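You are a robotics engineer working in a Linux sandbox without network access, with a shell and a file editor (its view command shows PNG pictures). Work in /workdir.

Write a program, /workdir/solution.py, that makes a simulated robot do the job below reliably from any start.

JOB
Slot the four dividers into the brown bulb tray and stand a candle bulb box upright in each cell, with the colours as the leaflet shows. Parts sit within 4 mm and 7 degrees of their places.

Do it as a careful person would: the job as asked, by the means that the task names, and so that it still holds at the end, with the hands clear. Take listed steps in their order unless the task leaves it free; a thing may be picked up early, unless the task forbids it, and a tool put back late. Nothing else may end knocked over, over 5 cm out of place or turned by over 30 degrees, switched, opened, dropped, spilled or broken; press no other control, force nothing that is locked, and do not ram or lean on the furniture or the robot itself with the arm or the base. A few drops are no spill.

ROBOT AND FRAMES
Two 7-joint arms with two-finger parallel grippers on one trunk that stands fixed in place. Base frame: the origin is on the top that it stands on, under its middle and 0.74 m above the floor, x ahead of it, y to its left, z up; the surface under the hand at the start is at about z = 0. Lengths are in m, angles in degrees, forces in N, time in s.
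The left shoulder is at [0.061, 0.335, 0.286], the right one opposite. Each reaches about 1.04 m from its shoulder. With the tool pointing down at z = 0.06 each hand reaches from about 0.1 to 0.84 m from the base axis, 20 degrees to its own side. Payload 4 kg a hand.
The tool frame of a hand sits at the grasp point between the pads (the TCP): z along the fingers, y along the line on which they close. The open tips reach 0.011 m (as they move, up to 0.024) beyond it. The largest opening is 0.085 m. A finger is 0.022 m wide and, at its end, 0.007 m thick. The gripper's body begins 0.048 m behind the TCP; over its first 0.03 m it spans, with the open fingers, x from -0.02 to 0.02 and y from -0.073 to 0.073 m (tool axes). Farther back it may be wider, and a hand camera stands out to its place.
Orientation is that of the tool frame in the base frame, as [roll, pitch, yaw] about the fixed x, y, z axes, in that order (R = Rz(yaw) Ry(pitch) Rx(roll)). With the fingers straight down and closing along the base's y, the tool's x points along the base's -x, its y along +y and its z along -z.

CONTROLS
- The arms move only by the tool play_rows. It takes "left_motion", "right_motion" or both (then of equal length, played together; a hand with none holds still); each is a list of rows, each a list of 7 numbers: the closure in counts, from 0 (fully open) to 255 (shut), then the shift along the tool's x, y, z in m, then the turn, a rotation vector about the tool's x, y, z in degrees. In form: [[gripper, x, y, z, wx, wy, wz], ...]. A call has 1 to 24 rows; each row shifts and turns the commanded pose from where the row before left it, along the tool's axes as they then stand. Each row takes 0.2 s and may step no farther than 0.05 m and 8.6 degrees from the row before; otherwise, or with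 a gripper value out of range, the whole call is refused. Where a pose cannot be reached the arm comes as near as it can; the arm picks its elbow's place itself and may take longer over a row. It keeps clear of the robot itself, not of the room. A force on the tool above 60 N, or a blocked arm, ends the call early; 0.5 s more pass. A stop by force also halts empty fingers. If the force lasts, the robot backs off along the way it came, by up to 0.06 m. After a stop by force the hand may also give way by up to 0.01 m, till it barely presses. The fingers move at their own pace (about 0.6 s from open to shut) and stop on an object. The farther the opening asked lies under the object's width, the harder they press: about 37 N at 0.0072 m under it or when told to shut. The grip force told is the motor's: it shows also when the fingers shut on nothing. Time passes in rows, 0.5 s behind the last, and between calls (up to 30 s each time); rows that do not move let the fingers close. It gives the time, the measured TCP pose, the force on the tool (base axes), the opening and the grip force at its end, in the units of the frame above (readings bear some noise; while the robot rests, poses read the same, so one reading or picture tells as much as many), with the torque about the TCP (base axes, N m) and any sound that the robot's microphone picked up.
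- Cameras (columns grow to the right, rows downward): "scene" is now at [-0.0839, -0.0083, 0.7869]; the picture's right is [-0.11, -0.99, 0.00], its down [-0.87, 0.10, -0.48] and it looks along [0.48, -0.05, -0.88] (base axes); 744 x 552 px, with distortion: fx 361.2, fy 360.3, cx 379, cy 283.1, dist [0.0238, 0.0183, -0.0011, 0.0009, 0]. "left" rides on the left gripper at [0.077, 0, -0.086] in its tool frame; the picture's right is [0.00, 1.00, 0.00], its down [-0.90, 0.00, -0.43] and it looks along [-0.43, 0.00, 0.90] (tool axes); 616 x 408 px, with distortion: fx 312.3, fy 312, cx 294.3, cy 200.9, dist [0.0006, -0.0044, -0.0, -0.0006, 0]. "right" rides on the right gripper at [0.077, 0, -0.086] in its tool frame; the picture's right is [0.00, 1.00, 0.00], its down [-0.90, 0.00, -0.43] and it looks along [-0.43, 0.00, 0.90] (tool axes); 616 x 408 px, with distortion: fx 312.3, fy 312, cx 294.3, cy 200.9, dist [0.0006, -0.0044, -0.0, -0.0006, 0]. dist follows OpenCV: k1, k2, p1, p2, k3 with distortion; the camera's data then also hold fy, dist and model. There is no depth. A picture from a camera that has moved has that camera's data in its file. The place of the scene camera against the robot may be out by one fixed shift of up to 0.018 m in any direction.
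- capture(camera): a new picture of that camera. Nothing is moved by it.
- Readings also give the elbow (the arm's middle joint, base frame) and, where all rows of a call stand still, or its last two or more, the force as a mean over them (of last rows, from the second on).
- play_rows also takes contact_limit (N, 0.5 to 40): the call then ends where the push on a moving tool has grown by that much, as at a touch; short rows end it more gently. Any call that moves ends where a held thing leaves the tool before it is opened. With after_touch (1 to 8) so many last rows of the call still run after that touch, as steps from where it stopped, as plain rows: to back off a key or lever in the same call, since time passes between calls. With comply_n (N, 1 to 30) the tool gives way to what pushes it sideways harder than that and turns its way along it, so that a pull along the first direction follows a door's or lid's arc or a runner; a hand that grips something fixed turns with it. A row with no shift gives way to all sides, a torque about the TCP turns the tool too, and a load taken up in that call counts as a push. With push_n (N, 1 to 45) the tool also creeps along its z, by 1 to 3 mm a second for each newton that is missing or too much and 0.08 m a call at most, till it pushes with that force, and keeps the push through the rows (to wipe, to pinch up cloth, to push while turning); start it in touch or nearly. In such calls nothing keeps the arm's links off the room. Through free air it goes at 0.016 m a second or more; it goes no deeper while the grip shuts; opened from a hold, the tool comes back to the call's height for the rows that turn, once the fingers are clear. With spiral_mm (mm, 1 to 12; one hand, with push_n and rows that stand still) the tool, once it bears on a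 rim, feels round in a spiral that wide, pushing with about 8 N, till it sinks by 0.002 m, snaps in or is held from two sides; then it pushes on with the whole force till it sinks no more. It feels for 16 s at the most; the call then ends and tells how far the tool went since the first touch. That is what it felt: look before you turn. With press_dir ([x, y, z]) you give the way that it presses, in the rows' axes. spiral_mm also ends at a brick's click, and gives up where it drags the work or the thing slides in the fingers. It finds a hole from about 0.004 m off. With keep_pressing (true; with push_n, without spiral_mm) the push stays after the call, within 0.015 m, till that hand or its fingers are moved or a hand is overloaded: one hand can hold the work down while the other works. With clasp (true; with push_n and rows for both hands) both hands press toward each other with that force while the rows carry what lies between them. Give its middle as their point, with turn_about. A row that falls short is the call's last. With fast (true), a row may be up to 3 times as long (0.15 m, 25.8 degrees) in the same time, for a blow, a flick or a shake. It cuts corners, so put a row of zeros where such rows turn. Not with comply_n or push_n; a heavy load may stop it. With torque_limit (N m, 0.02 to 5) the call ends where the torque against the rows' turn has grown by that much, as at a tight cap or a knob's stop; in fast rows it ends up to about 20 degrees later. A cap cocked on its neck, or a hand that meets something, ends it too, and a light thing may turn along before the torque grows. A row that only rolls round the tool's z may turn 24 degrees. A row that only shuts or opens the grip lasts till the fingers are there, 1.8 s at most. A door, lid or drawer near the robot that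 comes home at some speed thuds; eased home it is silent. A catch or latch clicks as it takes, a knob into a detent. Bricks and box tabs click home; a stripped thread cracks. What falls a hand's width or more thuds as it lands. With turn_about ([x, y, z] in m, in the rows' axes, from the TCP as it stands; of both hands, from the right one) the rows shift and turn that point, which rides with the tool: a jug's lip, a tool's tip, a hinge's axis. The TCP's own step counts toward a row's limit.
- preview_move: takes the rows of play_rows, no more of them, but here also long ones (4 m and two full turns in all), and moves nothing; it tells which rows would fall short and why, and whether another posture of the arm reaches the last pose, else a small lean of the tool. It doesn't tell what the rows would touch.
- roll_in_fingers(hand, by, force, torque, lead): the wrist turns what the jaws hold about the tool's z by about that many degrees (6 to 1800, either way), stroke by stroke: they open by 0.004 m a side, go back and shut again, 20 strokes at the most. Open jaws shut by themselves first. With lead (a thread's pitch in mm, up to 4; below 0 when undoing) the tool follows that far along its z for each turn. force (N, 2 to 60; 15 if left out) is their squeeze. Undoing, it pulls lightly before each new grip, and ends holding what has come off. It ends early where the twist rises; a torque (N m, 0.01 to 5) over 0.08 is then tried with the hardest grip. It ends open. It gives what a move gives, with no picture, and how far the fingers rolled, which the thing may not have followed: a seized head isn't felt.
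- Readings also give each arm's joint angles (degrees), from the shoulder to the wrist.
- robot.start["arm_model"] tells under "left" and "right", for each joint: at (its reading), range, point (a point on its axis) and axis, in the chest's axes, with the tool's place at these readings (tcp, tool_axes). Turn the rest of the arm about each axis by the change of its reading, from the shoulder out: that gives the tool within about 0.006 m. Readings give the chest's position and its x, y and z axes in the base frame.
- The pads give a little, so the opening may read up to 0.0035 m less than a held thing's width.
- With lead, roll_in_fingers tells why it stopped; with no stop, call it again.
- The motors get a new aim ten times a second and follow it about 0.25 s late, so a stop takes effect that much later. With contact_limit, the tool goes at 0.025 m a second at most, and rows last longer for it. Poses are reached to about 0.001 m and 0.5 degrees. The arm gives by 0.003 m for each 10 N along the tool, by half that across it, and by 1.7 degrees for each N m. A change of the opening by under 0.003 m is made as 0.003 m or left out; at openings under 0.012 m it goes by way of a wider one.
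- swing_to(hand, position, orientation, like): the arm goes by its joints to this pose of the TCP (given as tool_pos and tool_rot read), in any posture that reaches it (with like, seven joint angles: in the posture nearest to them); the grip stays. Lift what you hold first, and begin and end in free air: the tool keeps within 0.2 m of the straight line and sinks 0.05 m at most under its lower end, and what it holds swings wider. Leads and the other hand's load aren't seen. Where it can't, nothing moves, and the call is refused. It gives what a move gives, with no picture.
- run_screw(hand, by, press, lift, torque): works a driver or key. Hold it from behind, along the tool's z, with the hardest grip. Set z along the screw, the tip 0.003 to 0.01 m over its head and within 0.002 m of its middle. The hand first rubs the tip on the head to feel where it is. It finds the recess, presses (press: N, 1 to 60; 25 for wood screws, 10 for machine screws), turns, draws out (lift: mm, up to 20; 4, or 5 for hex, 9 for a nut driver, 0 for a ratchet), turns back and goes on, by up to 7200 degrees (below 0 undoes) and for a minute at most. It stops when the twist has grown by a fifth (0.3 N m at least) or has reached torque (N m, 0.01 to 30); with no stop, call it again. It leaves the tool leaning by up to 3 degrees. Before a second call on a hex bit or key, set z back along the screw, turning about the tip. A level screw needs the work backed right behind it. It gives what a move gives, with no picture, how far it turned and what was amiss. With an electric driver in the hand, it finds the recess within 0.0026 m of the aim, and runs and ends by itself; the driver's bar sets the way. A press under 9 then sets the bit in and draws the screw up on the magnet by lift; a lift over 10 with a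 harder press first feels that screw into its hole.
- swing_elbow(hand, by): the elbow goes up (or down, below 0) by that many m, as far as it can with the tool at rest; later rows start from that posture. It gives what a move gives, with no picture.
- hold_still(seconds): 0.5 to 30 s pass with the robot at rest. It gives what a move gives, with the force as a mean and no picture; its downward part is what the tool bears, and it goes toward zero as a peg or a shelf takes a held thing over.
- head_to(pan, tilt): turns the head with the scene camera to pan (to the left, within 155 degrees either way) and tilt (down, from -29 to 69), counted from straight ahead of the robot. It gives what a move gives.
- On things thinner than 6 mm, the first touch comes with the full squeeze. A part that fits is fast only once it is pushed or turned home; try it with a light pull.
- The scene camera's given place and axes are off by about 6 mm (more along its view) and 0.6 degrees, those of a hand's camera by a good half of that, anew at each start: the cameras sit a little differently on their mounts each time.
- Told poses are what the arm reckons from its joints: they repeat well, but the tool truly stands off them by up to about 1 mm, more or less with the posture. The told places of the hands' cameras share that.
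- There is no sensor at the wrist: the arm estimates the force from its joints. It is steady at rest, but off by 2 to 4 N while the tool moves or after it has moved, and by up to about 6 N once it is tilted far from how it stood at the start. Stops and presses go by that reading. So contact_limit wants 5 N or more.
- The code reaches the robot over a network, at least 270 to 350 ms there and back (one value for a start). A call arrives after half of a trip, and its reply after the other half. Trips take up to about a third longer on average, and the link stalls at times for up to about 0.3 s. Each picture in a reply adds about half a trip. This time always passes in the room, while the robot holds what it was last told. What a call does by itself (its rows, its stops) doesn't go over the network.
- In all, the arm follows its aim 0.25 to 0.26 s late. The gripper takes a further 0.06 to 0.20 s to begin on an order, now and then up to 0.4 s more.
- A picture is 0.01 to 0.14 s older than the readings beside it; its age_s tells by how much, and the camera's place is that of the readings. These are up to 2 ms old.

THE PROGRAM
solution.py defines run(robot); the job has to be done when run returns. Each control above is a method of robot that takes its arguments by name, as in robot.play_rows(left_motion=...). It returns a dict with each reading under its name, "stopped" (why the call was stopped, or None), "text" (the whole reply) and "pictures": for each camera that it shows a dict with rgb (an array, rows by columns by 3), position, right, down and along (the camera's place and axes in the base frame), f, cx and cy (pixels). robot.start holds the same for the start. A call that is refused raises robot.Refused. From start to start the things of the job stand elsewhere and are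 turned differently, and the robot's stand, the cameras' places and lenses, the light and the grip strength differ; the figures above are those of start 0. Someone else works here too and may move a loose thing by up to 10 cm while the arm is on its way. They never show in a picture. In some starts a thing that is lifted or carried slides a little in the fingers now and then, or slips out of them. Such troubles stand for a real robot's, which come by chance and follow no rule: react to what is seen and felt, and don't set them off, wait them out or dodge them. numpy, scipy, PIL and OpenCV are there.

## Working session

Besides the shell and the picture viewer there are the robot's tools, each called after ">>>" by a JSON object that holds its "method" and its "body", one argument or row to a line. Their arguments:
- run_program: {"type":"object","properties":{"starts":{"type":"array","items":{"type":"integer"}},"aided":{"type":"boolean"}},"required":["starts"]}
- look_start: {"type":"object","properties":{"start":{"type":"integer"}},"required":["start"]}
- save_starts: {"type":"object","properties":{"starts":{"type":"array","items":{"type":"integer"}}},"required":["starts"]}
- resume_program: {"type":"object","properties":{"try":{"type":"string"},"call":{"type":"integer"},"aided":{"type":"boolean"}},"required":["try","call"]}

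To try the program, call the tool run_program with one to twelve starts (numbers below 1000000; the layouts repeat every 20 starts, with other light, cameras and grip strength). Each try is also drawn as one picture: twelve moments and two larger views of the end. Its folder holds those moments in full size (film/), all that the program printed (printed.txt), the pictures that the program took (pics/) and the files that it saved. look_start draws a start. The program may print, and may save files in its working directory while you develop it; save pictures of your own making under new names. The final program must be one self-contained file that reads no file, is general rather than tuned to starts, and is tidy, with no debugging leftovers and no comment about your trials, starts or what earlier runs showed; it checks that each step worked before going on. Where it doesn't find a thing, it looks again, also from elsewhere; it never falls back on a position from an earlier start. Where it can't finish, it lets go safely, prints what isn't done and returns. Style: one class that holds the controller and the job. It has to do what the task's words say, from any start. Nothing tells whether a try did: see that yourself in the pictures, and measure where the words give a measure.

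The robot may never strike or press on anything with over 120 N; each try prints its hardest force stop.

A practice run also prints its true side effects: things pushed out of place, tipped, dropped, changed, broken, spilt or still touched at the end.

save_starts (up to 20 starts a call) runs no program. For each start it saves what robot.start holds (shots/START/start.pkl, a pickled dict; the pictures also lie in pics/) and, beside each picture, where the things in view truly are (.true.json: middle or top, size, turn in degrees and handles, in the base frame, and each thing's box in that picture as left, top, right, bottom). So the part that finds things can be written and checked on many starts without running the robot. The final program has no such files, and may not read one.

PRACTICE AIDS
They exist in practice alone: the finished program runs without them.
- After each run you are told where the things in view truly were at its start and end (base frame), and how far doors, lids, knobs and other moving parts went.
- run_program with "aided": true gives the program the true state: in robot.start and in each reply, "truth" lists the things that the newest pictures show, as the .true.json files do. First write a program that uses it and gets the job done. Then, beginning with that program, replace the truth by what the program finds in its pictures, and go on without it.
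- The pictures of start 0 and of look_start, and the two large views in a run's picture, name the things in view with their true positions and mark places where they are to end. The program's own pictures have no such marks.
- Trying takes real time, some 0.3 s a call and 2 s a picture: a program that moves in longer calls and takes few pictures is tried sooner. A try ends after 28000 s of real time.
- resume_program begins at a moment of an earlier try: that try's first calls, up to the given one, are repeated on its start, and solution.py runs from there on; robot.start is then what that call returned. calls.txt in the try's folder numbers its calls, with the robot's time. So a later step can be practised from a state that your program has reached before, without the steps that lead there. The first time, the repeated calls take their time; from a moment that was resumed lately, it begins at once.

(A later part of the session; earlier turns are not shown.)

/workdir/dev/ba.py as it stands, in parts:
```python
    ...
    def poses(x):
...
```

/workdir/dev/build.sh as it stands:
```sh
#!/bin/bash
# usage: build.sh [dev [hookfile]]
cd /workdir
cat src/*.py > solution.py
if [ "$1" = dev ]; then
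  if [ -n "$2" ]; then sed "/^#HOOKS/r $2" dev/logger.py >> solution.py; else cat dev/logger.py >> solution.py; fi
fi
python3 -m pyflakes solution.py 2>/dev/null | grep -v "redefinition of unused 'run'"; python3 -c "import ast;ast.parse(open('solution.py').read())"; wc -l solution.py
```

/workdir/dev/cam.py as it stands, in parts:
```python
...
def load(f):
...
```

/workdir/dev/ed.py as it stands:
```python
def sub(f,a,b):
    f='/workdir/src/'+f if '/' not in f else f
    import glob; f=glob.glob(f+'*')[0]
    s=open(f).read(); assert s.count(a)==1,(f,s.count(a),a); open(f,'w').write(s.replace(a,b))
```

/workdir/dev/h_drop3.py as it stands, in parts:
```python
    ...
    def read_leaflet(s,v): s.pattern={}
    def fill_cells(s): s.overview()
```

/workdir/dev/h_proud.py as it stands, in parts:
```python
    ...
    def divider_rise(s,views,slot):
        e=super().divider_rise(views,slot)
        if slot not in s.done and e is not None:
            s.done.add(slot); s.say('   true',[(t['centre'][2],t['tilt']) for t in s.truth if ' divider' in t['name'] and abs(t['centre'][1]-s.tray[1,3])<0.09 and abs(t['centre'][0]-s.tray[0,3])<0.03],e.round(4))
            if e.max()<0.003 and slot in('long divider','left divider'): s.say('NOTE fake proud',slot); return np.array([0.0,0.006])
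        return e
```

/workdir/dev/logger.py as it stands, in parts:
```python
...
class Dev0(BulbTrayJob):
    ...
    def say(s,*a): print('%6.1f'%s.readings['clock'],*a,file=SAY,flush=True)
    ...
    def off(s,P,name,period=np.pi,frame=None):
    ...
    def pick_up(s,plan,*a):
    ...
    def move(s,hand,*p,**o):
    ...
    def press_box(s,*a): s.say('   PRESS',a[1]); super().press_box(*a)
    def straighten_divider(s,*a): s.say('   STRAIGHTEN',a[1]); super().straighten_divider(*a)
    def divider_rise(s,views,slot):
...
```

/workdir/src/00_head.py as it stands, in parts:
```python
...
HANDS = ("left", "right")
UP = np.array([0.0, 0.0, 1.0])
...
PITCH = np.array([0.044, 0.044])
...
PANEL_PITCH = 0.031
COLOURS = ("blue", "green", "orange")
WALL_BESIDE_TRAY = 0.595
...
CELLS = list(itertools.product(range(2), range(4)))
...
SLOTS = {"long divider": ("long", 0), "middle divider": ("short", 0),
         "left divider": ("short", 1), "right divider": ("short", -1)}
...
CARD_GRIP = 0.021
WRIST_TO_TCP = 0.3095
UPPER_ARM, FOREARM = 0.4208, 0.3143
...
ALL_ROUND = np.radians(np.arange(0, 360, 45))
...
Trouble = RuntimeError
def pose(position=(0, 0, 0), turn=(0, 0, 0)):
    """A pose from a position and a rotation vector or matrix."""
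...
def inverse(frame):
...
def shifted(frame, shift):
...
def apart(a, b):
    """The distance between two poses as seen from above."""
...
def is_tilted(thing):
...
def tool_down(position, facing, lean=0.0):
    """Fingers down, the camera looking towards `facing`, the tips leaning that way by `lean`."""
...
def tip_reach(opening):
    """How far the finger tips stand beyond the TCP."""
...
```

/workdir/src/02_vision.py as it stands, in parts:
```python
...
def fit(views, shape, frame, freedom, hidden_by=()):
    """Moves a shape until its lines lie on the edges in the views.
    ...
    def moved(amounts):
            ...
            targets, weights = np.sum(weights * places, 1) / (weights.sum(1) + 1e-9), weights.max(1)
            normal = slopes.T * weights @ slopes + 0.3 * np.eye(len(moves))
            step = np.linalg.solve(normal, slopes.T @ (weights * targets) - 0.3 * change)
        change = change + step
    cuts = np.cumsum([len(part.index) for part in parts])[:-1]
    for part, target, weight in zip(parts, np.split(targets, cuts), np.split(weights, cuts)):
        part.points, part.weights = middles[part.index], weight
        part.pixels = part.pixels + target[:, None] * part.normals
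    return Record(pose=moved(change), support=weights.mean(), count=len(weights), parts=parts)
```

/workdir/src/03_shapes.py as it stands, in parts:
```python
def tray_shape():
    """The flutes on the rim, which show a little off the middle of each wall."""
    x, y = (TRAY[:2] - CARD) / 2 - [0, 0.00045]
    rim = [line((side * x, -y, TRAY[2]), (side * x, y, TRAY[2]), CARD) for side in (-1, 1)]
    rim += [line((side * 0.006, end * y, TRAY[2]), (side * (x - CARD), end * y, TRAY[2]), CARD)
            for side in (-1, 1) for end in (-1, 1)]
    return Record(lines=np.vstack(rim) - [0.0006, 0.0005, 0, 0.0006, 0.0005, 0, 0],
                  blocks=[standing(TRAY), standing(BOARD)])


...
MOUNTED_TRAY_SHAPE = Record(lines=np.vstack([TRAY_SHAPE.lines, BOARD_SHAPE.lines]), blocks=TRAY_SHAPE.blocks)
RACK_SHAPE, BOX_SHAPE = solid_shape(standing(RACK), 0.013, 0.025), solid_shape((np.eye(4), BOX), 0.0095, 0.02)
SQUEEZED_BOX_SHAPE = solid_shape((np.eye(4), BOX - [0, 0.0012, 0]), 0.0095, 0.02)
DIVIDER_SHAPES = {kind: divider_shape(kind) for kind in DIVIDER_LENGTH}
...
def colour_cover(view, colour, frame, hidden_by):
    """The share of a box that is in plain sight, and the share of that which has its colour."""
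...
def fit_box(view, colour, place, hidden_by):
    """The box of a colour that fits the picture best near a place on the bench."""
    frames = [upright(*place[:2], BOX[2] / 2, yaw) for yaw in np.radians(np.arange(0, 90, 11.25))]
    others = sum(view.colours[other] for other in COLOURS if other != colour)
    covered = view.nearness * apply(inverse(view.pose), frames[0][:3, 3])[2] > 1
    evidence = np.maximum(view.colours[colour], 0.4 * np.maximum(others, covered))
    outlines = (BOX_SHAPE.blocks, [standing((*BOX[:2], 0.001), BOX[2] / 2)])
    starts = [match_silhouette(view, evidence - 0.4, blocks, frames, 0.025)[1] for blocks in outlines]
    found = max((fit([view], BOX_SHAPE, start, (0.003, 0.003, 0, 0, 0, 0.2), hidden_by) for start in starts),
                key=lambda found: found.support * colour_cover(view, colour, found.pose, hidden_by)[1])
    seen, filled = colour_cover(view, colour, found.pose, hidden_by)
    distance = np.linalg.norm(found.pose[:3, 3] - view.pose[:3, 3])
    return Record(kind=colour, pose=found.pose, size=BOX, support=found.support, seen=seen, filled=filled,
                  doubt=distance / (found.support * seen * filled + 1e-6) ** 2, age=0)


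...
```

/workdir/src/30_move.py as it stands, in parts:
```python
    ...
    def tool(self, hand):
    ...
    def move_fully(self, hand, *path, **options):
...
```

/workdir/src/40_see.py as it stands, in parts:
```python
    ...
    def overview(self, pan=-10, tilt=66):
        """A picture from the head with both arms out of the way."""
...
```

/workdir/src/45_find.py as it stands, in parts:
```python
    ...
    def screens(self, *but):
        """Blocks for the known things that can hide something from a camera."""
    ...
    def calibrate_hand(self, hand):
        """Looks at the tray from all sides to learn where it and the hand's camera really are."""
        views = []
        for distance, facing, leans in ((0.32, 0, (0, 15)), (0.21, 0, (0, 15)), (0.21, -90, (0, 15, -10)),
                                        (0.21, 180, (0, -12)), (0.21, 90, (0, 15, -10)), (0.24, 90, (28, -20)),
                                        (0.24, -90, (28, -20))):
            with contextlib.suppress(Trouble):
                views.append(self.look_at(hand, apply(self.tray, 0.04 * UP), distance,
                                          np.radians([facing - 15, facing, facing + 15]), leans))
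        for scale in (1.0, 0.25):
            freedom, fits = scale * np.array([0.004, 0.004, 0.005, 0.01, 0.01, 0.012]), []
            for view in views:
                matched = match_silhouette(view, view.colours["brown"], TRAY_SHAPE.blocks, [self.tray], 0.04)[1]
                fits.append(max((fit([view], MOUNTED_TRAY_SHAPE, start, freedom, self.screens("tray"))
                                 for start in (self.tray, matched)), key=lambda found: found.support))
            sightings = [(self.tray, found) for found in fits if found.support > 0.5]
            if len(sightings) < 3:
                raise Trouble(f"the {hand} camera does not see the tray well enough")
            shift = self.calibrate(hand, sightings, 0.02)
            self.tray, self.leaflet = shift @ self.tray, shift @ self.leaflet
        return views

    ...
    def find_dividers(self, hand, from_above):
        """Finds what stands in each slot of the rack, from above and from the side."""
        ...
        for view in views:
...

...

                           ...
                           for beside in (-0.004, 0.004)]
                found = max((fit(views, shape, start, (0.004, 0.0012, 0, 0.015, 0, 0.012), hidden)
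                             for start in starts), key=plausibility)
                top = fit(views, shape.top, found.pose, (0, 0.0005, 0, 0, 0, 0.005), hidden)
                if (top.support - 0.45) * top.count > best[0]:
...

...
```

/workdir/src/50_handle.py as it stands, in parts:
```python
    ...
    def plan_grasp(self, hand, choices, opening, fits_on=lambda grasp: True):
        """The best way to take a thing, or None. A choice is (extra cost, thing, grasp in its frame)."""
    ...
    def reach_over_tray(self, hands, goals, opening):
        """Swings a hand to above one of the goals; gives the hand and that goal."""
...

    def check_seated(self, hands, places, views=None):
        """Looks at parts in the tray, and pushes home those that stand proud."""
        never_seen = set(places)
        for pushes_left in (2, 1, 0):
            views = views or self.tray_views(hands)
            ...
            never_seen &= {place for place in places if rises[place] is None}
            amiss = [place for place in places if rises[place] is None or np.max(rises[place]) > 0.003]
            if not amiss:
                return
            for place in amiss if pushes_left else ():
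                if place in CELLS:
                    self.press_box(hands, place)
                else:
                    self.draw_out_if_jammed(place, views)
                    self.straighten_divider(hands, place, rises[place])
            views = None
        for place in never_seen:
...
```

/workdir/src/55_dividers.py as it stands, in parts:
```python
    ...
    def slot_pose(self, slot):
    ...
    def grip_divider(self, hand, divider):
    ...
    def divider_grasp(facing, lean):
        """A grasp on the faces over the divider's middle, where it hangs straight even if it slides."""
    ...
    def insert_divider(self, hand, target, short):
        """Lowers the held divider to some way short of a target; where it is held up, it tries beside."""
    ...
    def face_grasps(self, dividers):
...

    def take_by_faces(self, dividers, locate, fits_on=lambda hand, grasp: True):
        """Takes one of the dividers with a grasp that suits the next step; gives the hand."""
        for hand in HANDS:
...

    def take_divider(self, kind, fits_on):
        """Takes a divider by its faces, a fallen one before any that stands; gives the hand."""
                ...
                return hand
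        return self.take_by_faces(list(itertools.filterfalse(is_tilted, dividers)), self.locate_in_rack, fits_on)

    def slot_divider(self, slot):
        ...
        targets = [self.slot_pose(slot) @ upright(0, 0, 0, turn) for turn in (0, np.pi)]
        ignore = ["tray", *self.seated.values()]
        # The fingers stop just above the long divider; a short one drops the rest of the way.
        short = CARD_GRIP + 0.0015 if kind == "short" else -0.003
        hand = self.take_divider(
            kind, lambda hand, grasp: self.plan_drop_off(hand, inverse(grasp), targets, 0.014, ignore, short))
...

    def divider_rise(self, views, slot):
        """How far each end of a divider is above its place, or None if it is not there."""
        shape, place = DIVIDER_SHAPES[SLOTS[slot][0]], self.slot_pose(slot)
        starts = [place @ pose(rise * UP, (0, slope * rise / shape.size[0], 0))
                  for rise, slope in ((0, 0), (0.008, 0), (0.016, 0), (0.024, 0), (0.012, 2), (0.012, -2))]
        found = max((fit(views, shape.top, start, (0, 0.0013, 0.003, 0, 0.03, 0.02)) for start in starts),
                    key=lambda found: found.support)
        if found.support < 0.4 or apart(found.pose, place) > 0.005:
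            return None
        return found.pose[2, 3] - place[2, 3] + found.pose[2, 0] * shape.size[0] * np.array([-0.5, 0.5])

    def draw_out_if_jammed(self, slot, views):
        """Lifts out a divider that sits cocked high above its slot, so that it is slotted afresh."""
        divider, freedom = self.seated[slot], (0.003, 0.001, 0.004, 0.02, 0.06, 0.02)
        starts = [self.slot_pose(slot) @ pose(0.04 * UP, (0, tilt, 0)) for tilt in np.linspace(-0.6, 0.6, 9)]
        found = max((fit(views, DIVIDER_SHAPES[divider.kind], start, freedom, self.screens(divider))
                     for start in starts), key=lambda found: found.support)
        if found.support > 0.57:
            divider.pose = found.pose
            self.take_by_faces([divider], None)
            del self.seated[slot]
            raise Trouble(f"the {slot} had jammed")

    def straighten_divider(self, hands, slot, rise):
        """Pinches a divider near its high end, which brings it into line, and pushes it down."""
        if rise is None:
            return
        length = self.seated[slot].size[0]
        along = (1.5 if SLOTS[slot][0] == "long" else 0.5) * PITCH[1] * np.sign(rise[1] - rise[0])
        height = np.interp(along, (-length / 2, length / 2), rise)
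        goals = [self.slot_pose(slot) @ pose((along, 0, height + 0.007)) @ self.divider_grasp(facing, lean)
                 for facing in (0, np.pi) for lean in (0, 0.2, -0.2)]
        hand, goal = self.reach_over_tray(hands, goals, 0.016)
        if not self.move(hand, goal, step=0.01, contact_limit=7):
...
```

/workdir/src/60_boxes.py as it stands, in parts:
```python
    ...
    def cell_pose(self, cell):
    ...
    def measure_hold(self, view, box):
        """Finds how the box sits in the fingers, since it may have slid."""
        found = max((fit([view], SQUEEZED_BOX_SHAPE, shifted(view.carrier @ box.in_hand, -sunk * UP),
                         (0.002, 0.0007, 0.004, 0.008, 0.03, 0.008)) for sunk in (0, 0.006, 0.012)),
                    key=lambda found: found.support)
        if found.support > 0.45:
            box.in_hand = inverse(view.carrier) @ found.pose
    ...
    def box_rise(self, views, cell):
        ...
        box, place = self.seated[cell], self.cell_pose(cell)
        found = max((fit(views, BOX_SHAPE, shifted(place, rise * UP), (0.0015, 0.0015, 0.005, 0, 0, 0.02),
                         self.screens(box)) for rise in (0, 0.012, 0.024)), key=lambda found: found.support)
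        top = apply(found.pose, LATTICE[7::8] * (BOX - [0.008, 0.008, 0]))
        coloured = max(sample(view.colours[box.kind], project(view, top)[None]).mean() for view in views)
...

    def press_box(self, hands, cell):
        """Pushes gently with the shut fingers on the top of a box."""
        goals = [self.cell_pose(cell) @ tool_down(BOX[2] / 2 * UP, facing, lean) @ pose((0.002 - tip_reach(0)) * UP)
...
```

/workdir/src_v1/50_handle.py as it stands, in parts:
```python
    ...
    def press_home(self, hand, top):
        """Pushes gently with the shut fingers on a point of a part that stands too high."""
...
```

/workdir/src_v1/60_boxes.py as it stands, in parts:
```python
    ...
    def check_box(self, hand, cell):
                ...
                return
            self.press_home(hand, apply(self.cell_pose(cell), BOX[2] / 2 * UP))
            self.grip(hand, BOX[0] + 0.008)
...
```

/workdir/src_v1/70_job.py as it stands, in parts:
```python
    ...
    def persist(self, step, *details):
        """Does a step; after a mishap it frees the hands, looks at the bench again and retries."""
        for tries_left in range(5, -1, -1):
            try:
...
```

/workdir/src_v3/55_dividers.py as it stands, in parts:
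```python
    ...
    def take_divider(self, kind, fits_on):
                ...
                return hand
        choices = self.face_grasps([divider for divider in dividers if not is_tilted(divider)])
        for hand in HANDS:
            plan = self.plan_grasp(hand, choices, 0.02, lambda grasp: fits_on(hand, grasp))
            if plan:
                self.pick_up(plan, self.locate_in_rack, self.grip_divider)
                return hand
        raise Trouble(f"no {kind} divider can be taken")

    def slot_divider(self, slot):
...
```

View /workdir/v/f6.png

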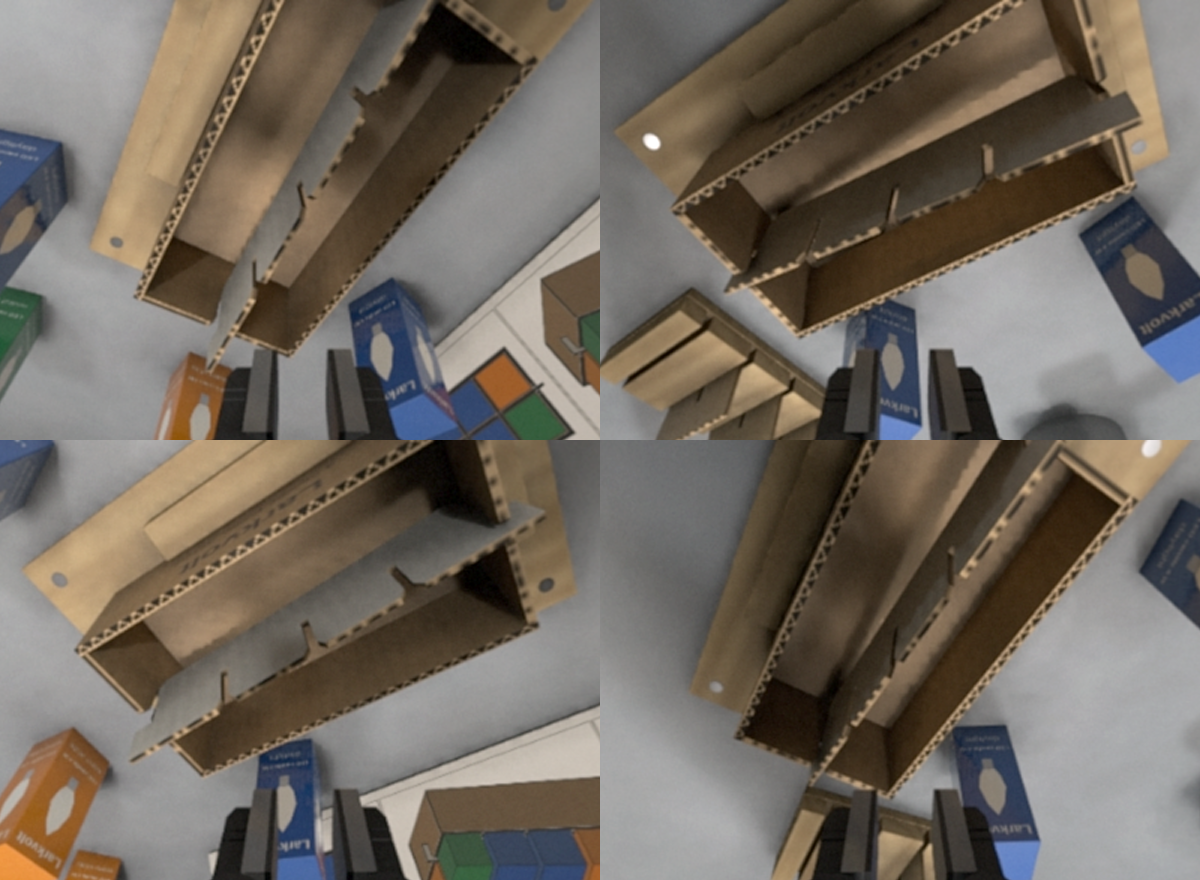

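```bash
cd /workdir; python3 - <<'E'
exec(open('/workdir/dev/ed.py').read())
sub('50','''            for place in amiss if pushes_left else ():
                if place in CELLS:
                    self.press_box(hands, place)
                else:
                    self.draw_out_if_jammed(place, views)
                    self.straighten_divider(hands, place, rises[place])
''','''            for place in amiss if tries_left else ():
                if place in CELLS:
                    self.press_box(hands, place)
                elif rises[place] is not None:
                    self.reseat_divider(hands, place)
''')
sub('50','for pushes_left in','for tries_left in')
sub('50','and pushes home those that stand proud','and brings home those that stand proud')
sub('50','np.max(rises[place]) > 0.003','rises[place] > SEATED')
sub('00','COLOURS = (','SEATED = 0.003\nCOLOURS = (')
sub('55','''        return self.take_by_faces(list(itertools.filterfalse(is_tilted, dividers)), self.locate_in_rack, fits_on)
''','''        choices = self.face_grasps([divider for divider in dividers if not is_tilted(divider)])
        for hand in HANDS:
            plan = self.plan_grasp(hand, choices, 0.02, lambda grasp: fits_on(hand, grasp))
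            if plan:
                self.pick_up(plan, self.locate_in_rack, self.grip_divider)
                return hand
        raise Trouble(f"no {kind} divider can be taken")
''')
p='/workdir/src/55_dividers.py'; s=open(p).read()
a=s.index('    def take_by_faces'); b=s.index('    def take_divider'); s=s[:a]+s[b:]
a=s.index('    def divider_rise')
s=s[:a]+'''    def divider_rise(self, views, slot):
        """Notes how a divider stands in the tray; gives its higher end's rise, or None if it is not there."""
        divider, place = self.seated[slot], self.slot_pose(slot)
        shape, length = DIVIDER_SHAPES[divider.kind], divider.size[0]

        def rise_of(found):
            return found.pose[2, 3] - place[2, 3] + abs(found.pose[2, 0]) * length / 2

        starts = [place @ pose(rise * UP, (0, slope * rise / length, 0))
                  for rise, slope in ((0, 0), (0.008, 0), (0.016, 0), (0.024, 0), (0.012, 2), (0.012, -2))]
        found = best_fit(views, shape.top, starts, (0, 0.0013, 0.003, 0, 0.03, 0.02))
        if found.support < 0.4 or rise_of(found) > SEATED:
            starts = [place @ pose(0.04 * UP, (0, tilt, 0)) for tilt in np.linspace(-0.05, 0.05, 9) / length]
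            cocked = best_fit(views, shape, starts, (0.003, 0.001, 0.004, 0.02, 0.06, 0.02), self.screens(divider))
            found = cocked if cocked.support > 0.57 else found
        if found.support < 0.4 or apart(found.pose, place) > 0.006:
            return None
        divider.pose = found.pose
        return rise_of(found)

    def reseat_divider(self, hands, slot):
        """Pinches a divider beside its middle, draws it out of the tray and slots it in afresh."""
        divider = self.seated[slot]
        beside = divider.pose @ pose((np.copysign(PITCH[0] / 2, divider.pose[2, 0]), 0, 0))
        goals = [beside @ self.divider_grasp(facing, lean) for facing in (0, np.pi) for lean in (0, 0.2, -0.2)]
        hand, goal = self.reach_over_tray(hands, goals, 0.016)
        self.move_fully(hand, goal, step=0.01, contact_limit=7)
        self.grip_divider(hand, divider)
        divider.in_hand = inverse(self.tool(hand)) @ divider.pose
        self.load[hand] = self.seated.pop(slot)
        self.move_fully(hand, shifted(goal, 0.075 * UP), step=0.01, contact_limit=20)
        self.seated[slot] = self.insert_divider(hand, self.slot_pose(slot), -0.003)
'''
open(p,'w').write(s)
sub('02','''def tray_shape''' if 0 else '''    return Record(pose=moved(change), support=weights.mean(), count=len(weights), parts=parts)
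''','''    return Record(pose=moved(change), support=weights.mean(), count=len(weights), parts=parts)


def best_fit(views, shape, starts, freedom, hidden_by=(), merit=lambda found: found.support):
    """The best of the fits that begin at several poses."""
    return max((fit(views, shape, start, freedom, hidden_by) for start in starts), key=merit)
''')
sub('03','''    found = max((fit([view], BOX_SHAPE, start, (0.003, 0.003, 0, 0, 0, 0.2), hidden_by) for start in starts),
                key=lambda found: found.support * colour_cover(view, colour, found.pose, hidden_by)[1])
''','''    found = best_fit([view], BOX_SHAPE, starts, (0.003, 0.003, 0, 0, 0, 0.2), hidden_by,
                     lambda found: found.support * colour_cover(view, colour, found.pose, hidden_by)[1])
''')
sub('45','''                fits.append(max((fit([view], MOUNTED_TRAY_SHAPE, start, freedom, self.screens("tray"))
                                 for start in (self.tray, matched)), key=lambda found: found.support))
''','''                fits.append(best_fit([view], MOUNTED_TRAY_SHAPE, (self.tray, matched), freedom, self.screens("tray")))
''')
sub('45','''                found = max((fit(views, shape, start, (0.004, 0.0012, 0, 0.015, 0, 0.012), hidden)
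                             for start in starts), key=plausibility)
''','''                found = best_fit(views, shape, starts, (0.004, 0.0012, 0, 0.015, 0, 0.012), hidden, plausibility)
''')
sub('60','''        found = max((fit([view], SQUEEZED_BOX_SHAPE, shifted(view.carrier @ box.in_hand, -sunk * UP),
                         (0.002, 0.0007, 0.004, 0.008, 0.03, 0.008)) for sunk in (0, 0.006, 0.012)),
                    key=lambda found: found.support)
''','''        starts = [shifted(view.carrier @ box.in_hand, -sunk * UP) for sunk in (0, 0.006, 0.012)]
        found = best_fit([view], SQUEEZED_BOX_SHAPE, starts, (0.002, 0.0007, 0.004, 0.008, 0.03, 0.008))
''')
sub('60','''        found = max((fit(views, BOX_SHAPE, shifted(place, rise * UP), (0.0015, 0.0015, 0.005, 0, 0, 0.02),
                         self.screens(box)) for rise in (0, 0.012, 0.024)), key=lambda found: found.support)
''','''        starts = [shifted(place, rise * UP) for rise in (0, 0.012, 0.024)]
        found = best_fit(views, BOX_SHAPE, starts, (0.0015, 0.0015, 0.005, 0, 0, 0.02), self.screens(box))
''')
s=open('/workdir/dev/logger.py').read()
s=s.replace("def straighten_divider(s,*a): s.say('   STRAIGHTEN',a[1]); super().straighten_divider(*a)","def reseat_divider(s,*a): s.say('   RESEAT',a[1],s.off(s.seated[a[1]].pose,' divider')); super().reseat_divider(*a)")
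open('/workdir/dev/logger.py','w').write(s)
s=open('/workdir/dev/h_proud.py').read()
s=s.replace("return np.array([0.0,0.006])","return 0.006").replace("'left divider'): s.say","'right divider'): s.say")+"    def fill_cells(s): s.overview()\n"
open('/workdir/dev/h_proud.py','w').write(s)
E
dev/build.sh dev dev/h_proud.py
```

```text
1875 solution.py
```

>>> {"method": "run_program", "body": {
  "starts": [79,83,84,85],
  "aided": true
}}

```text
start 79: the program ran to its end; ended at 669 s after 288 calls; force stops 0; side effects: none; picture: runs/028_start79/film.png
truly, at the start (base frame, m): long divider middle [0.296, 0.215, 0.039], turned -83.0 degrees; short divider middle [0.177, 0.2, 0.039], turned -83.0 degrees; short divider middle [0.216, 0.205, 0.039], turned -83.0 degrees; short divider middle [0.256, 0.21, 0.039], turned -83.0 degrees; green candle bulb box middle [0.556, -0.363, 0.05], turned 93.0 degrees; blue candle bulb box middle [0.063, -0.184, 0.05], turned 159.0 degrees; blue candle bulb box middle [0.231, 0.071, 0.05], turned 32.0 degrees; orange candle bulb box middle [0.369, -0.214, 0.05], turned 176.0 degrees; orange candle bulb box middle [0.479, -0.301, 0.05], turned -141.0 degrees; blue candle bulb box middle [0.455, -0.081, 0.05], turned 161.0 degrees; blue candle bulb box middle [0.217, -0.097, 0.05], turned -73.0 degrees; green candle bulb box middle [0.226, -0.214, 0.05], turned 10.0 degrees; brown bulb tray middle [0.34, -0.005, 0.04], turned -90.0 degrees; grip shell middle [0.465, 0.474, 0.009], turned 0.0 degrees; black thumb nut middle [0.357, 0.481, 0.008], turned -90.0 degrees; bulb tray leaflet middle [0.607, 0.012, 0.133], turned -90.0 degrees
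truly, at the end (base frame, m): long divider middle [0.339, -0.005, 0.042], turned -90.0 degrees; short divider middle [0.338, -0.049, 0.042], turned 0.0 degrees; short divider middle [0.338, 0.039, 0.042], turned 1.0 degrees; short divider middle [0.338, -0.004, 0.042], turned -179.0 degrees; green candle bulb box middle [0.556, -0.363, 0.05], turned 93.0 degrees; blue candle bulb box middle [0.063, -0.184, 0.05], turned 159.0 degrees; blue candle bulb box middle [0.231, 0.071, 0.05], turned 32.0 degrees; orange candle bulb box middle [0.369, -0.214, 0.05], turned 176.0 degrees; orange candle bulb box middle [0.479, -0.301, 0.05], turned -141.0 degrees; blue candle bulb box middle [0.455, -0.081, 0.05], turned 161.0 degrees; blue candle bulb box middle [0.217, -0.097, 0.05], turned -73.0 degrees; green candle bulb box middle [0.226, -0.214, 0.05], turned 10.0 degrees; blue tape roll middle [0.262, 0.485, 0.024], turned -90.0 degrees; black thumb nut middle [0.357, 0.481, 0.008], turned -90.0 degrees; grip shell middle [0.465, 0.474, 0.009], turned 0.0 degrees; black thumb nut middle [0.357, 0.548, 0.008], turned -90.0 degrees
Trying again: the short divider does not go in
Done: the dividers and the boxes are in the tray.
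cpu 23 pictures 51 clock 668.1

start 83: the program ran to its end; ended at 402 s after 155 calls; force stops 0; side effects: none; picture: runs/028_start83/film.png
truly, at the start (base frame, m): long divider middle [0.353, 0.133, 0.039], turned -74.0 degrees; short divider middle [0.238, 0.101, 0.039], turned -74.0 degrees; short divider middle [0.276, 0.112, 0.039], turned -74.0 degrees; short divider middle [0.315, 0.122, 0.039], turned -74.0 degrees; green candle bulb box middle [0.262, -0.434, 0.05], turned -112.0 degrees; blue candle bulb box middle [0.498, -0.466, 0.05], turned -145.0 degrees; blue candle bulb box middle [0.244, -0.506, 0.05], turned -96.0 degrees; orange candle bulb box middle [0.38, -0.438, 0.05], turned -129.0 degrees; orange candle bulb box middle [0.372, -0.352, 0.05], turned -54.0 degrees; blue candle bulb box middle [0.391, -0.569, 0.05], turned 0.0 degrees; blue candle bulb box middle [0.229, -0.236, 0.05], turned 105.0 degrees; green candle bulb box middle [0.448, -0.381, 0.05], turned 176.0 degrees; bulb tray leaflet middle [0.579, -0.037, 0.133], turned -91.0 degrees; brown bulb tray middle [0.34, -0.105, 0.04], turned -90.0 degrees; divider rack middle [0.295, 0.117, 0.013], turned -74.0 degrees
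truly, at the end (base frame, m): long divider middle [0.339, -0.105, 0.042], turned -90.0 degrees; short divider middle [0.338, -0.148, 0.042], turned 1.0 degrees; short divider middle [0.339, -0.061, 0.042], turned 0.0 degrees; short divider middle [0.339, -0.105, 0.042], turned 180.0 degrees; green candle bulb box middle [0.262, -0.434, 0.05], turned -112.0 degrees; blue candle bulb box middle [0.498, -0.466, 0.05], turned -145.0 degrees; blue candle bulb box middle [0.244, -0.506, 0.05], turned -96.0 degrees; orange candle bulb box middle [0.38, -0.438, 0.05], turned -129.0 degrees; orange candle bulb box middle [0.372, -0.352, 0.05], turned -54.0 degrees; blue candle bulb box middle [0.391, -0.569, 0.05], turned 0.0 degrees; blue candle bulb box middle [0.229, -0.236, 0.05], turned 105.0 degrees; green candle bulb box middle [0.448, -0.381, 0.05], turned 176.0 degrees; blue tape roll middle [0.262, 0.385, 0.024], turned -90.0 degrees; black thumb nut middle [0.357, 0.381, 0.008], turned -90.0 degrees; black thumb nut middle [0.357, 0.448, 0.008], turned -90.0 degrees; grip shell middle [0.465, 0.374, 0.009], turned 0.0 degrees
Done: the dividers and the boxes are in the tray.
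cpu 19 pictures 39 clock 401.4

start 84: the program ran to its end; ended at 596 s after 248 calls; force stops 0; side effects: none; picture: runs/028_start84/film.png
truly, at the start (base frame, m): long divider middle [0.283, 0.263, 0.039], turned -87.0 degrees; short divider middle [0.163, 0.256, 0.039], turned -87.0 degrees; short divider middle [0.203, 0.259, 0.039], turned -87.0 degrees; short divider middle [0.243, 0.261, 0.039], turned -87.0 degrees; blue candle bulb box middle [0.304, -0.226, 0.05], turned -99.0 degrees; blue candle bulb box middle [0.233, -0.032, 0.05], turned -33.0 degrees; orange candle bulb box middle [0.22, -0.174, 0.05], turned 173.0 degrees; orange candle bulb box middle [0.508, -0.235, 0.05], turned -34.0 degrees; blue candle bulb box middle [0.375, -0.286, 0.05], turned 132.0 degrees; blue candle bulb box middle [0.398, -0.367, 0.05], turned -144.0 degrees; green candle bulb box middle [0.442, -0.056, 0.05], turned -84.0 degrees; bulb tray leaflet middle [0.601, 0.029, 0.133], turned -87.0 degrees; brown bulb tray middle [0.34, -0.005, 0.04], turned -90.0 degrees; grip shell middle [0.465, 0.474, 0.009], turned 0.0 degrees; divider rack middle [0.223, 0.26, 0.013], turned -87.0 degrees; black thumb nut middle [0.357, 0.481, 0.008], turned -90.0 degrees
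truly, at the end (base frame, m): long divider middle [0.339, -0.005, 0.042], turned -90.0 degrees; short divider middle [0.338, -0.05, 0.042], turned 0.0 degrees; short divider middle [0.339, 0.039, 0.042], turned 0.0 degrees; short divider middle [0.339, -0.005, 0.042], turned 179.0 degrees; green candle bulb box middle [0.13, -0.423, 0.05], turned 112.0 degrees; blue candle bulb box middle [0.304, -0.226, 0.05], turned -99.0 degrees; blue candle bulb box middle [0.233, -0.032, 0.05], turned -33.0 degrees; orange candle bulb box middle [0.22, -0.174, 0.05], turned 173.0 degrees; orange candle bulb box middle [0.508, -0.235, 0.05], turned -34.0 degrees; blue candle bulb box middle [0.375, -0.286, 0.05], turned 132.0 degrees; blue candle bulb box middle [0.398, -0.367, 0.05], turned -144.0 degrees; green candle bulb box middle [0.442, -0.056, 0.05], turned -84.0 degrees; blue tape roll middle [0.262, 0.485, 0.024], turned -90.0 degrees; black thumb nut middle [0.357, 0.481, 0.008], turned -90.0 degrees; divider rack middle [0.221, 0.254, 0.013], turned -89.0 degrees; grip shell middle [0.465, 0.474, 0.009], turned 0.0 degrees
Trying again: the short divider does not go in
Done: the dividers and the boxes are in the tray.
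cpu 24 pictures 53 clock 595.5

start 85: the program ran to its end; ended at 374 s after 152 calls; force stops 0; side effects: none; picture: runs/028_start85/film.png
truly, at the start (base frame, m): long divider middle [0.278, 0.146, 0.039], turned -72.0 degrees; short divider middle [0.164, 0.109, 0.039], turned -72.0 degrees; short divider middle [0.202, 0.122, 0.039], turned -72.0 degrees; short divider middle [0.24, 0.134, 0.039], turned -72.0 degrees; green candle bulb box middle [0.146, -0.116, 0.05], turned -93.0 degrees; blue candle bulb box middle [0.289, -0.299, 0.05], turned 113.0 degrees; blue candle bulb box middle [0.189, -0.19, 0.05], turned 36.0 degrees; orange candle bulb box middle [0.232, -0.037, 0.05], turned 5.0 degrees; orange candle bulb box middle [0.44, -0.417, 0.05], turned 24.0 degrees; blue candle bulb box middle [0.426, -0.207, 0.05], turned -66.0 degrees; blue candle bulb box middle [0.291, -0.213, 0.05], turned -54.0 degrees; bulb tray leaflet middle [0.608, -0.092, 0.133], turned -87.0 degrees; divider rack middle [0.221, 0.128, 0.013], turned -72.0 degrees; brown bulb tray middle [0.34, -0.055, 0.04], turned -90.0 degrees; grip shell middle [0.465, 0.424, 0.009], turned 0.0 degrees; black thumb nut middle [0.357, 0.431, 0.008], turned -90.0 degrees
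truly, at the end (base frame, m): long divider middle [0.34, -0.055, 0.042], turned -90.0 degrees; short divider middle [0.34, -0.099, 0.042], turned 0.0 degrees; short divider middle [0.339, -0.011, 0.042], turned 0.0 degrees; short divider middle [0.34, -0.055, 0.042], turned 0.0 degrees; green candle bulb box middle [0.146, -0.116, 0.05], turned -93.0 degrees; blue candle bulb box middle [0.289, -0.299, 0.05], turned 113.0 degrees; blue candle bulb box middle [0.189, -0.19, 0.05], turned 36.0 degrees; orange candle bulb box middle [0.232, -0.037, 0.05], turned 5.0 degrees; orange candle bulb box middle [0.44, -0.417, 0.05], turned 24.0 degrees; blue candle bulb box middle [0.426, -0.207, 0.05], turned -66.0 degrees; blue candle bulb box middle [0.291, -0.213, 0.05], turned -54.0 degrees; green candle bulb box middle [0.132, -0.434, 0.05], turned -53.0 degrees; blue tape roll middle [0.262, 0.435, 0.024], turned -90.0 degrees; black thumb nut middle [0.357, 0.431, 0.008], turned -90.0 degrees; black thumb nut middle [0.357, 0.498, 0.008], turned -90.0 degrees; grip shell middle [0.465, 0.424, 0.009], turned 0.0 degrees
Done: the dividers and the boxes are in the tray.
cpu 20 pictures 39 clock 372.9
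```

```bash
cd /workdir; for s in 79 83 84 85; do echo == $s; sed -n '/NOTE proud/,$p' runs/028_start$s/say.txt | grep  "RESEAT\|lowered\|Trying\|fake\| stop \|check long" | cut -c1-120 | head -30; done
```

```text
== 79
 173.0    check long divider 23.9 [ -0.6  -0.3 -13. ] yaw 0.3 tilt 0.0/7
 173.0    RESEAT long divider [-0.1 -0.3  0.3] yaw -0.3 tilt 6.4/7
 211.3    check long divider 0.6 [ 0.5 -0.3 -0. ] yaw 0.1 tilt 0.0/0
 268.6    lowered to 21.2
 314.7 NOTE fake proud right divider
 314.7    RESEAT left divider [-0.9  1.  -0.4] yaw -0.1 tilt 13.0/13
 337.1    RESEAT right divider [-0.9  1.5 -0. ] yaw -0.2 tilt 0.4/0
 354.6    lowered to 14.9
 360.5    lowered to 14.8
 366.5    lowered to 14.9
 372.6    lowered to 14.7
 378.5    lowered to 14.6
 384.7    lowered to 14.8
 390.7    lowered to 14.7
>>> Trying again: the short divider does not go in
 405.8    lowered to 18.0
 411.2    lowered to 31.9
 416.9    lowered to 16.1
 422.3    lowered to 31.7
 427.6    lowered to 31.7
 432.8    lowered to 31.4
 438.1    lowered to 31.2
 448.7    lowered to 31.2
 453.7    lowered to 31.2
 458.9    lowered to 31.1
 463.9    lowered to 31.1
 468.9    lowered to 30.9
 474.3    lowered to 31.1
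 479.6    lowered to 30.9
 490.1    lowered to 30.8
== 83
 175.2    check long divider 25.2 [  0.4   0.6 -14. ] yaw 0.2 tilt 0.0/7
 175.2    RESEAT long divider [0.5 0.4 0. ] yaw -0.2 tilt 6.7/7
 214.2    check long divider -0.2 [-0.7  0.2 -0. ] yaw 0.4 tilt 0.0/0
 273.5    lowered to 21.4
 326.9 NOTE fake proud right divider
 326.9    RESEAT left divider [-0.5  0.4  0.3] yaw -0.2 tilt 14.5/14
 349.6    RESEAT right divider [-0.3  0.9  0.1] yaw 0.3 tilt 0.2/0
== 84
 166.6    check long divider 25.3 [ -0.6   1.4 -14. ] yaw 0.2 tilt 0.0/7
 166.6    RESEAT long divider [-0.4  1.1 -0. ] yaw -0.0 tilt 6.8/7
 187.0    lowered to 12.6
 205.4    check long divider 13.6 [-0.6  2.4 -7. ] yaw 0.2 tilt 0.0/4
 205.4    RESEAT long divider [-0.1  2.4 -0.8] yaw -0.1 tilt 4.5/4
 224.2    lowered to 11.8
 242.3    check long divider 0.6 [ 0.5  0.8 -0. ] yaw -0.0 tilt 0.0/0
 297.9    lowered to 27.0
 350.4 NOTE fake proud right divider
 350.4    RESEAT left divider [-0.4 -0.2  0.4] yaw -0.3 tilt 26.5/26
 373.9    RESEAT right divider [0.1 0.5 0.7] yaw 0.0 tilt 0.1/0
 391.3    lowered to 17.7
 397.1    lowered to 17.6
 403.1    lowered to 17.4
 409.1    lowered to 17.3
 414.9    lowered to 17.8
 420.8    lowered to 17.4
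 424.3    lowered to 75.0
>>> Trying again: the short divider does not go in
 435.6    lowered to 33.6
 440.6    lowered to 32.9
 469.9    check long divider -0.1 [-0.2  0.3 -0. ] yaw -89.3 tilt 0.0/0
 523.2    stop stopped in row 14 (left hand): the force on the tool changed by as much as was asked; the  [0.28 0.25 0.0
== 85
 169.4    check long divider 32.6 [ -0.3  -1.9 -15. ] yaw 0.4 tilt 0.0/10
 169.4    RESEAT long divider [ 0.4 -1.5  0.5] yaw 0.2 tilt 10.3/10
 207.0    check long divider 0.3 [ 0.6 -1.8 -0. ] yaw 0.5 tilt 0.0/0
 262.8    lowered to 21.1
 308.4 NOTE fake proud right divider
 308.4    RESEAT left divider [-0.  -0.1  0.1] yaw 0.5 tilt 12.0/13
 331.0    RESEAT right divider [0.5 0.2 1. ] yaw 0.1 tilt 0.1/0
```

```bash
cd /workdir; python3 - <<'E'
exec(open('/workdir/dev/ed.py').read())
sub('50','''                if place in CELLS:
                    self.press_box(hands, place)
                elif rises[place] is not None:
                    self.reseat_divider(hands, place)
''','''                can_be_drawn = place in SLOTS and rises[place] and (len(self.seated) == 1 or rises[place] > 0.035)
                (self.reseat_divider if can_be_drawn else self.press_home)(hands, place)
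''')
p='/workdir/src/60_boxes.py'; s=open(p).read(); s=s[:s.index('\n    def press_box')]; open(p,'w').write(s)
sub('50','''    def check_seated(''','''    def press_home(self, hands, place):
        """Pushes gently with the shut fingers on the top of a box or a divider."""
        home = self.slot_pose(place) if place in SLOTS else self.cell_pose(place)
        top = self.seated[place].size[2] / 2 * UP
        goals = [home @ tool_down(top, facing, lean) @ pose((0.002 - tip_reach(0)) * UP)
                 for facing in ALL_ROUND[::2] for lean in (0, 0.2)]
        hand, goal = self.reach_over_tray(hands, goals, 0)
        self.move(hand, goal, step=0.01, contact_limit=12)
        self.move_fully(hand, shifted(goal, 0.07 * UP))

    def check_seated(''')
sub('55','''        """Pinches a divider beside its middle, draws it out of the tray and slots it in afresh."""
        divider = self.seated[slot]
        beside = divider.pose @ pose((np.copysign(PITCH[0] / 2, divider.pose[2, 0]), 0, 0))
        goals = [beside @ self.divider_grasp(facing, lean) for facing in (0, np.pi) for lean in (0, 0.2, -0.2)]
''','''        """Draws a cocked divider out of the tray and slots it in afresh."""
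        divider = self.seated[slot]
        goals = [divider.pose @ self.divider_grasp(facing, lean) for facing in (0, np.pi) for lean in (0, 0.2, -0.2)]
''')
sub('55','self.insert_divider(hand, self.slot_pose(slot), -0.003)','self.insert_divider(hand, self.slot_pose(slot), STOP_SHORT[divider.kind])')
sub('55','''        ignore = ["tray", *self.seated.values()]
        # The fingers stop just above the long divider; a short one drops the rest of the way.
        short = CARD_GRIP + 0.0015 if kind == "short" else -0.003
''','''        ignore, short = ["tray", *self.seated.values()], STOP_SHORT[kind]
''')
sub('00','''WRIST_TO_TCP =''','''# The fingers stop just above the long divider, so a short one drops the rest of the way.
STOP_SHORT = {"long": -0.003, "short": CARD_GRIP + 0.0015}
WRIST_TO_TCP =''')
s=open('/workdir/dev/logger.py').read().replace('press_box','press_home'); open('/workdir/dev/logger.py','w').write(s)
E
dev/build.sh dev dev/h_proud.py
```

```text
1874 solution.py
```

>>> {"method": "run_program", "body": {
  "starts": [79,84],
  "aided": true
}}

```text
start 79: the program ran to its end; ended at 429 s after 175 calls; force stops 0; side effects: none; picture: runs/029_start79/film.png
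truly, at the start (base frame, m): long divider middle [0.296, 0.215, 0.039], turned -83.0 degrees; short divider middle [0.177, 0.2, 0.039], turned -83.0 degrees; short divider middle [0.216, 0.205, 0.039], turned -83.0 degrees; short divider middle [0.256, 0.21, 0.039], turned -83.0 degrees; green candle bulb box middle [0.556, -0.363, 0.05], turned 93.0 degrees; blue candle bulb box middle [0.063, -0.184, 0.05], turned 159.0 degrees; blue candle bulb box middle [0.231, 0.071, 0.05], turned 32.0 degrees; orange candle bulb box middle [0.369, -0.214, 0.05], turned 176.0 degrees; orange candle bulb box middle [0.479, -0.301, 0.05], turned -141.0 degrees; blue candle bulb box middle [0.455, -0.081, 0.05], turned 161.0 degrees; blue candle bulb box middle [0.217, -0.097, 0.05], turned -73.0 degrees; green candle bulb box middle [0.226, -0.214, 0.05], turned 10.0 degrees; brown bulb tray middle [0.34, -0.005, 0.04], turned -90.0 degrees; grip shell middle [0.465, 0.474, 0.009], turned 0.0 degrees; black thumb nut middle [0.357, 0.481, 0.008], turned -90.0 degrees; bulb tray leaflet middle [0.607, 0.012, 0.133], turned -90.0 degrees
truly, at the end (base frame, m): long divider middle [0.339, -0.006, 0.042], turned -90.0 degrees; short divider middle [0.338, -0.049, 0.042], turned 1.0 degrees; short divider middle [0.338, 0.037, 0.042], turned 0.0 degrees; short divider middle [0.338, -0.006, 0.042], turned 0.0 degrees; green candle bulb box middle [0.556, -0.363, 0.05], turned 93.0 degrees; blue candle bulb box middle [0.063, -0.184, 0.05], turned 159.0 degrees; blue candle bulb box middle [0.231, 0.071, 0.05], turned 32.0 degrees; orange candle bulb box middle [0.369, -0.214, 0.05], turned 176.0 degrees; orange candle bulb box middle [0.479, -0.301, 0.05], turned -141.0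 degrees; blue candle bulb box middle [0.455, -0.081, 0.05], turned 161.0 degrees; blue candle bulb box middle [0.217, -0.097, 0.05], turned -73.0 degrees; green candle bulb box middle [0.226, -0.214, 0.05], turned 10.0 degrees; blue tape roll middle [0.262, 0.485, 0.024], turned -90.0 degrees; black thumb nut middle [0.357, 0.481, 0.008], turned -90.0 degrees; grip shell middle [0.465, 0.474, 0.009], turned 0.0 degrees; black thumb nut middle [0.357, 0.548, 0.008], turned -90.0 degrees
Trying again: the short part slipped out of the fingers
Done: the dividers and the boxes are in the tray.
cpu 22 pictures 47 clock 428.4

start 84: the program ran to its end; ended at 421 s after 172 calls; force stops 0; side effects: none; picture: runs/029_start84/film.png
truly, at the start (base frame, m): long divider middle [0.283, 0.263, 0.039], turned -87.0 degrees; short divider middle [0.163, 0.256, 0.039], turned -87.0 degrees; short divider middle [0.203, 0.259, 0.039], turned -87.0 degrees; short divider middle [0.243, 0.261, 0.039], turned -87.0 degrees; blue candle bulb box middle [0.304, -0.226, 0.05], turned -99.0 degrees; blue candle bulb box middle [0.233, -0.032, 0.05], turned -33.0 degrees; orange candle bulb box middle [0.22, -0.174, 0.05], turned 173.0 degrees; orange candle bulb box middle [0.508, -0.235, 0.05], turned -34.0 degrees; blue candle bulb box middle [0.375, -0.286, 0.05], turned 132.0 degrees; blue candle bulb box middle [0.398, -0.367, 0.05], turned -144.0 degrees; green candle bulb box middle [0.442, -0.056, 0.05], turned -84.0 degrees; bulb tray leaflet middle [0.601, 0.029, 0.133], turned -87.0 degrees; brown bulb tray middle [0.34, -0.005, 0.04], turned -90.0 degrees; grip shell middle [0.465, 0.474, 0.009], turned 0.0 degrees; divider rack middle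 [0.223, 0.26, 0.013], turned -87.0 degrees; black thumb nut middle [0.357, 0.481, 0.008], turned -90.0 degrees
truly, at the end (base frame, m): long divider middle [0.341, -0.005, 0.042], turned -90.0 degrees; short divider middle [0.34, -0.049, 0.042], turned 0.0 degrees; short divider middle [0.341, 0.039, 0.042], turned 0.0 degrees; short divider middle [0.34, -0.005, 0.042], turned 180.0 degrees; green candle bulb box middle [0.13, -0.423, 0.05], turned 112.0 degrees; blue candle bulb box middle [0.304, -0.226, 0.05], turned -99.0 degrees; blue candle bulb box middle [0.233, -0.032, 0.05], turned -33.0 degrees; orange candle bulb box middle [0.22, -0.174, 0.05], turned 173.0 degrees; orange candle bulb box middle [0.508, -0.235, 0.05], turned -34.0 degrees; blue candle bulb box middle [0.375, -0.286, 0.05], turned 132.0 degrees; blue candle bulb box middle [0.398, -0.367, 0.05], turned -144.0 degrees; green candle bulb box middle [0.442, -0.056, 0.05], turned -84.0 degrees; blue tape roll middle [0.262, 0.485, 0.024], turned -90.0 degrees; black thumb nut middle [0.357, 0.481, 0.008], turned -90.0 degrees; divider rack middle [0.223, 0.26, 0.013], turned -87.0 degrees; grip shell middle [0.465, 0.474, 0.009], turned 0.0 degrees
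Trying again: the long part slipped out of the fingers
Done: the dividers and the boxes are in the tray.
cpu 26 pictures 45 clock 420.1
```

```bash
cd /workdir; for s in 79 84; do echo == $s; sed -n '/NOTE proud/,$p' runs/029_start$s/say.txt | grep  "RESEAT\|PRESS\|lowered\|Trying\|fake\| stop \|check " | cut -c1-120 | head -30; done
```

```text
== 79
 167.9    check long divider -0.9 [-0.7  0.8 -0. ] yaw 0.0 tilt 0.0/0
 167.9 NOTE fake proud long divider
 167.9    RESEAT long divider [-0.5  0.8 -1. ] yaw -0.4 tilt 0.1/0
 206.7    check long divider 0.1 [ 0.2  1.2 -0. ] yaw -0.0 tilt 0.0/0
 269.2    lowered to 26.6
>>> Trying again: the short part slipped out of the fingers
 316.1    check long divider -0.3 [-0.5  1.4 -0. ] yaw 0.2 tilt 0.0/0
 376.1    check middle divider 0.3 [ 0.2  1.1 -0. ] yaw 0.1 tilt 0.0/0
 376.1    check left divider 59.7 [  1.1   1.1 -37. ] yaw 0.1 tilt 0.0/33
 376.1    check right divider 0.2 [ 0.2  0.1 -0. ] yaw -0.9 tilt 0.0/0
 376.1 NOTE fake proud right divider
 376.1    RESEAT left divider [-0.3  1.1  0.6] yaw 0.4 tilt 32.6/33
 398.8    PRESS right divider
 421.6    check middle divider 0.5 [ 0.3  0.6 -0. ] yaw 0.1 tilt 0.0/0
 421.6    check left divider 0.8 [ 0.2  1.6 -0. ] yaw 0.1 tilt 0.0/0
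 421.6    check right divider 0.5 [ 0.3 -0.4 -0. ] yaw -0.9 tilt 0.0/0
== 84
 210.4    check long divider 26.1 [ -0.2   0.8 -14. ] yaw -0.0 tilt 0.0/7
 210.4    RESEAT long divider [ 0.3  0.6 -0.1] yaw -0.3 tilt 7.3/7
 248.5    check long divider -0.0 [-0.4 -0.2 -0. ] yaw -0.2 tilt 0.0/0
 314.1    lowered to 27.6
 368.8    check middle divider 0.4 [-0.   0.1 -0. ] yaw -0.2 tilt 0.0/0
 368.8    check left divider 59.4 [  0.1   0.1 -38. ] yaw 0.8 tilt 0.0/31
 368.8    check right divider 0.2 [-0.2  1.1 -0. ] yaw -0.2 tilt 0.0/0
 368.8 NOTE fake proud right divider
 368.8    RESEAT left divider [-0.7 -0.1  0.1] yaw 0.3 tilt 31.3/31
 390.7    PRESS right divider
 413.2    check middle divider -0.2 [-0.1 -0.1 -0. ] yaw -0.1 tilt 0.0/0
 413.2    check left divider 0.2 [-1.  -0.1 -0. ] yaw -0.1 tilt 0.0/0
 413.2    check right divider 0.0 [-0.2 -0.1 -0. ] yaw -0.1 tilt 0.0/1
```

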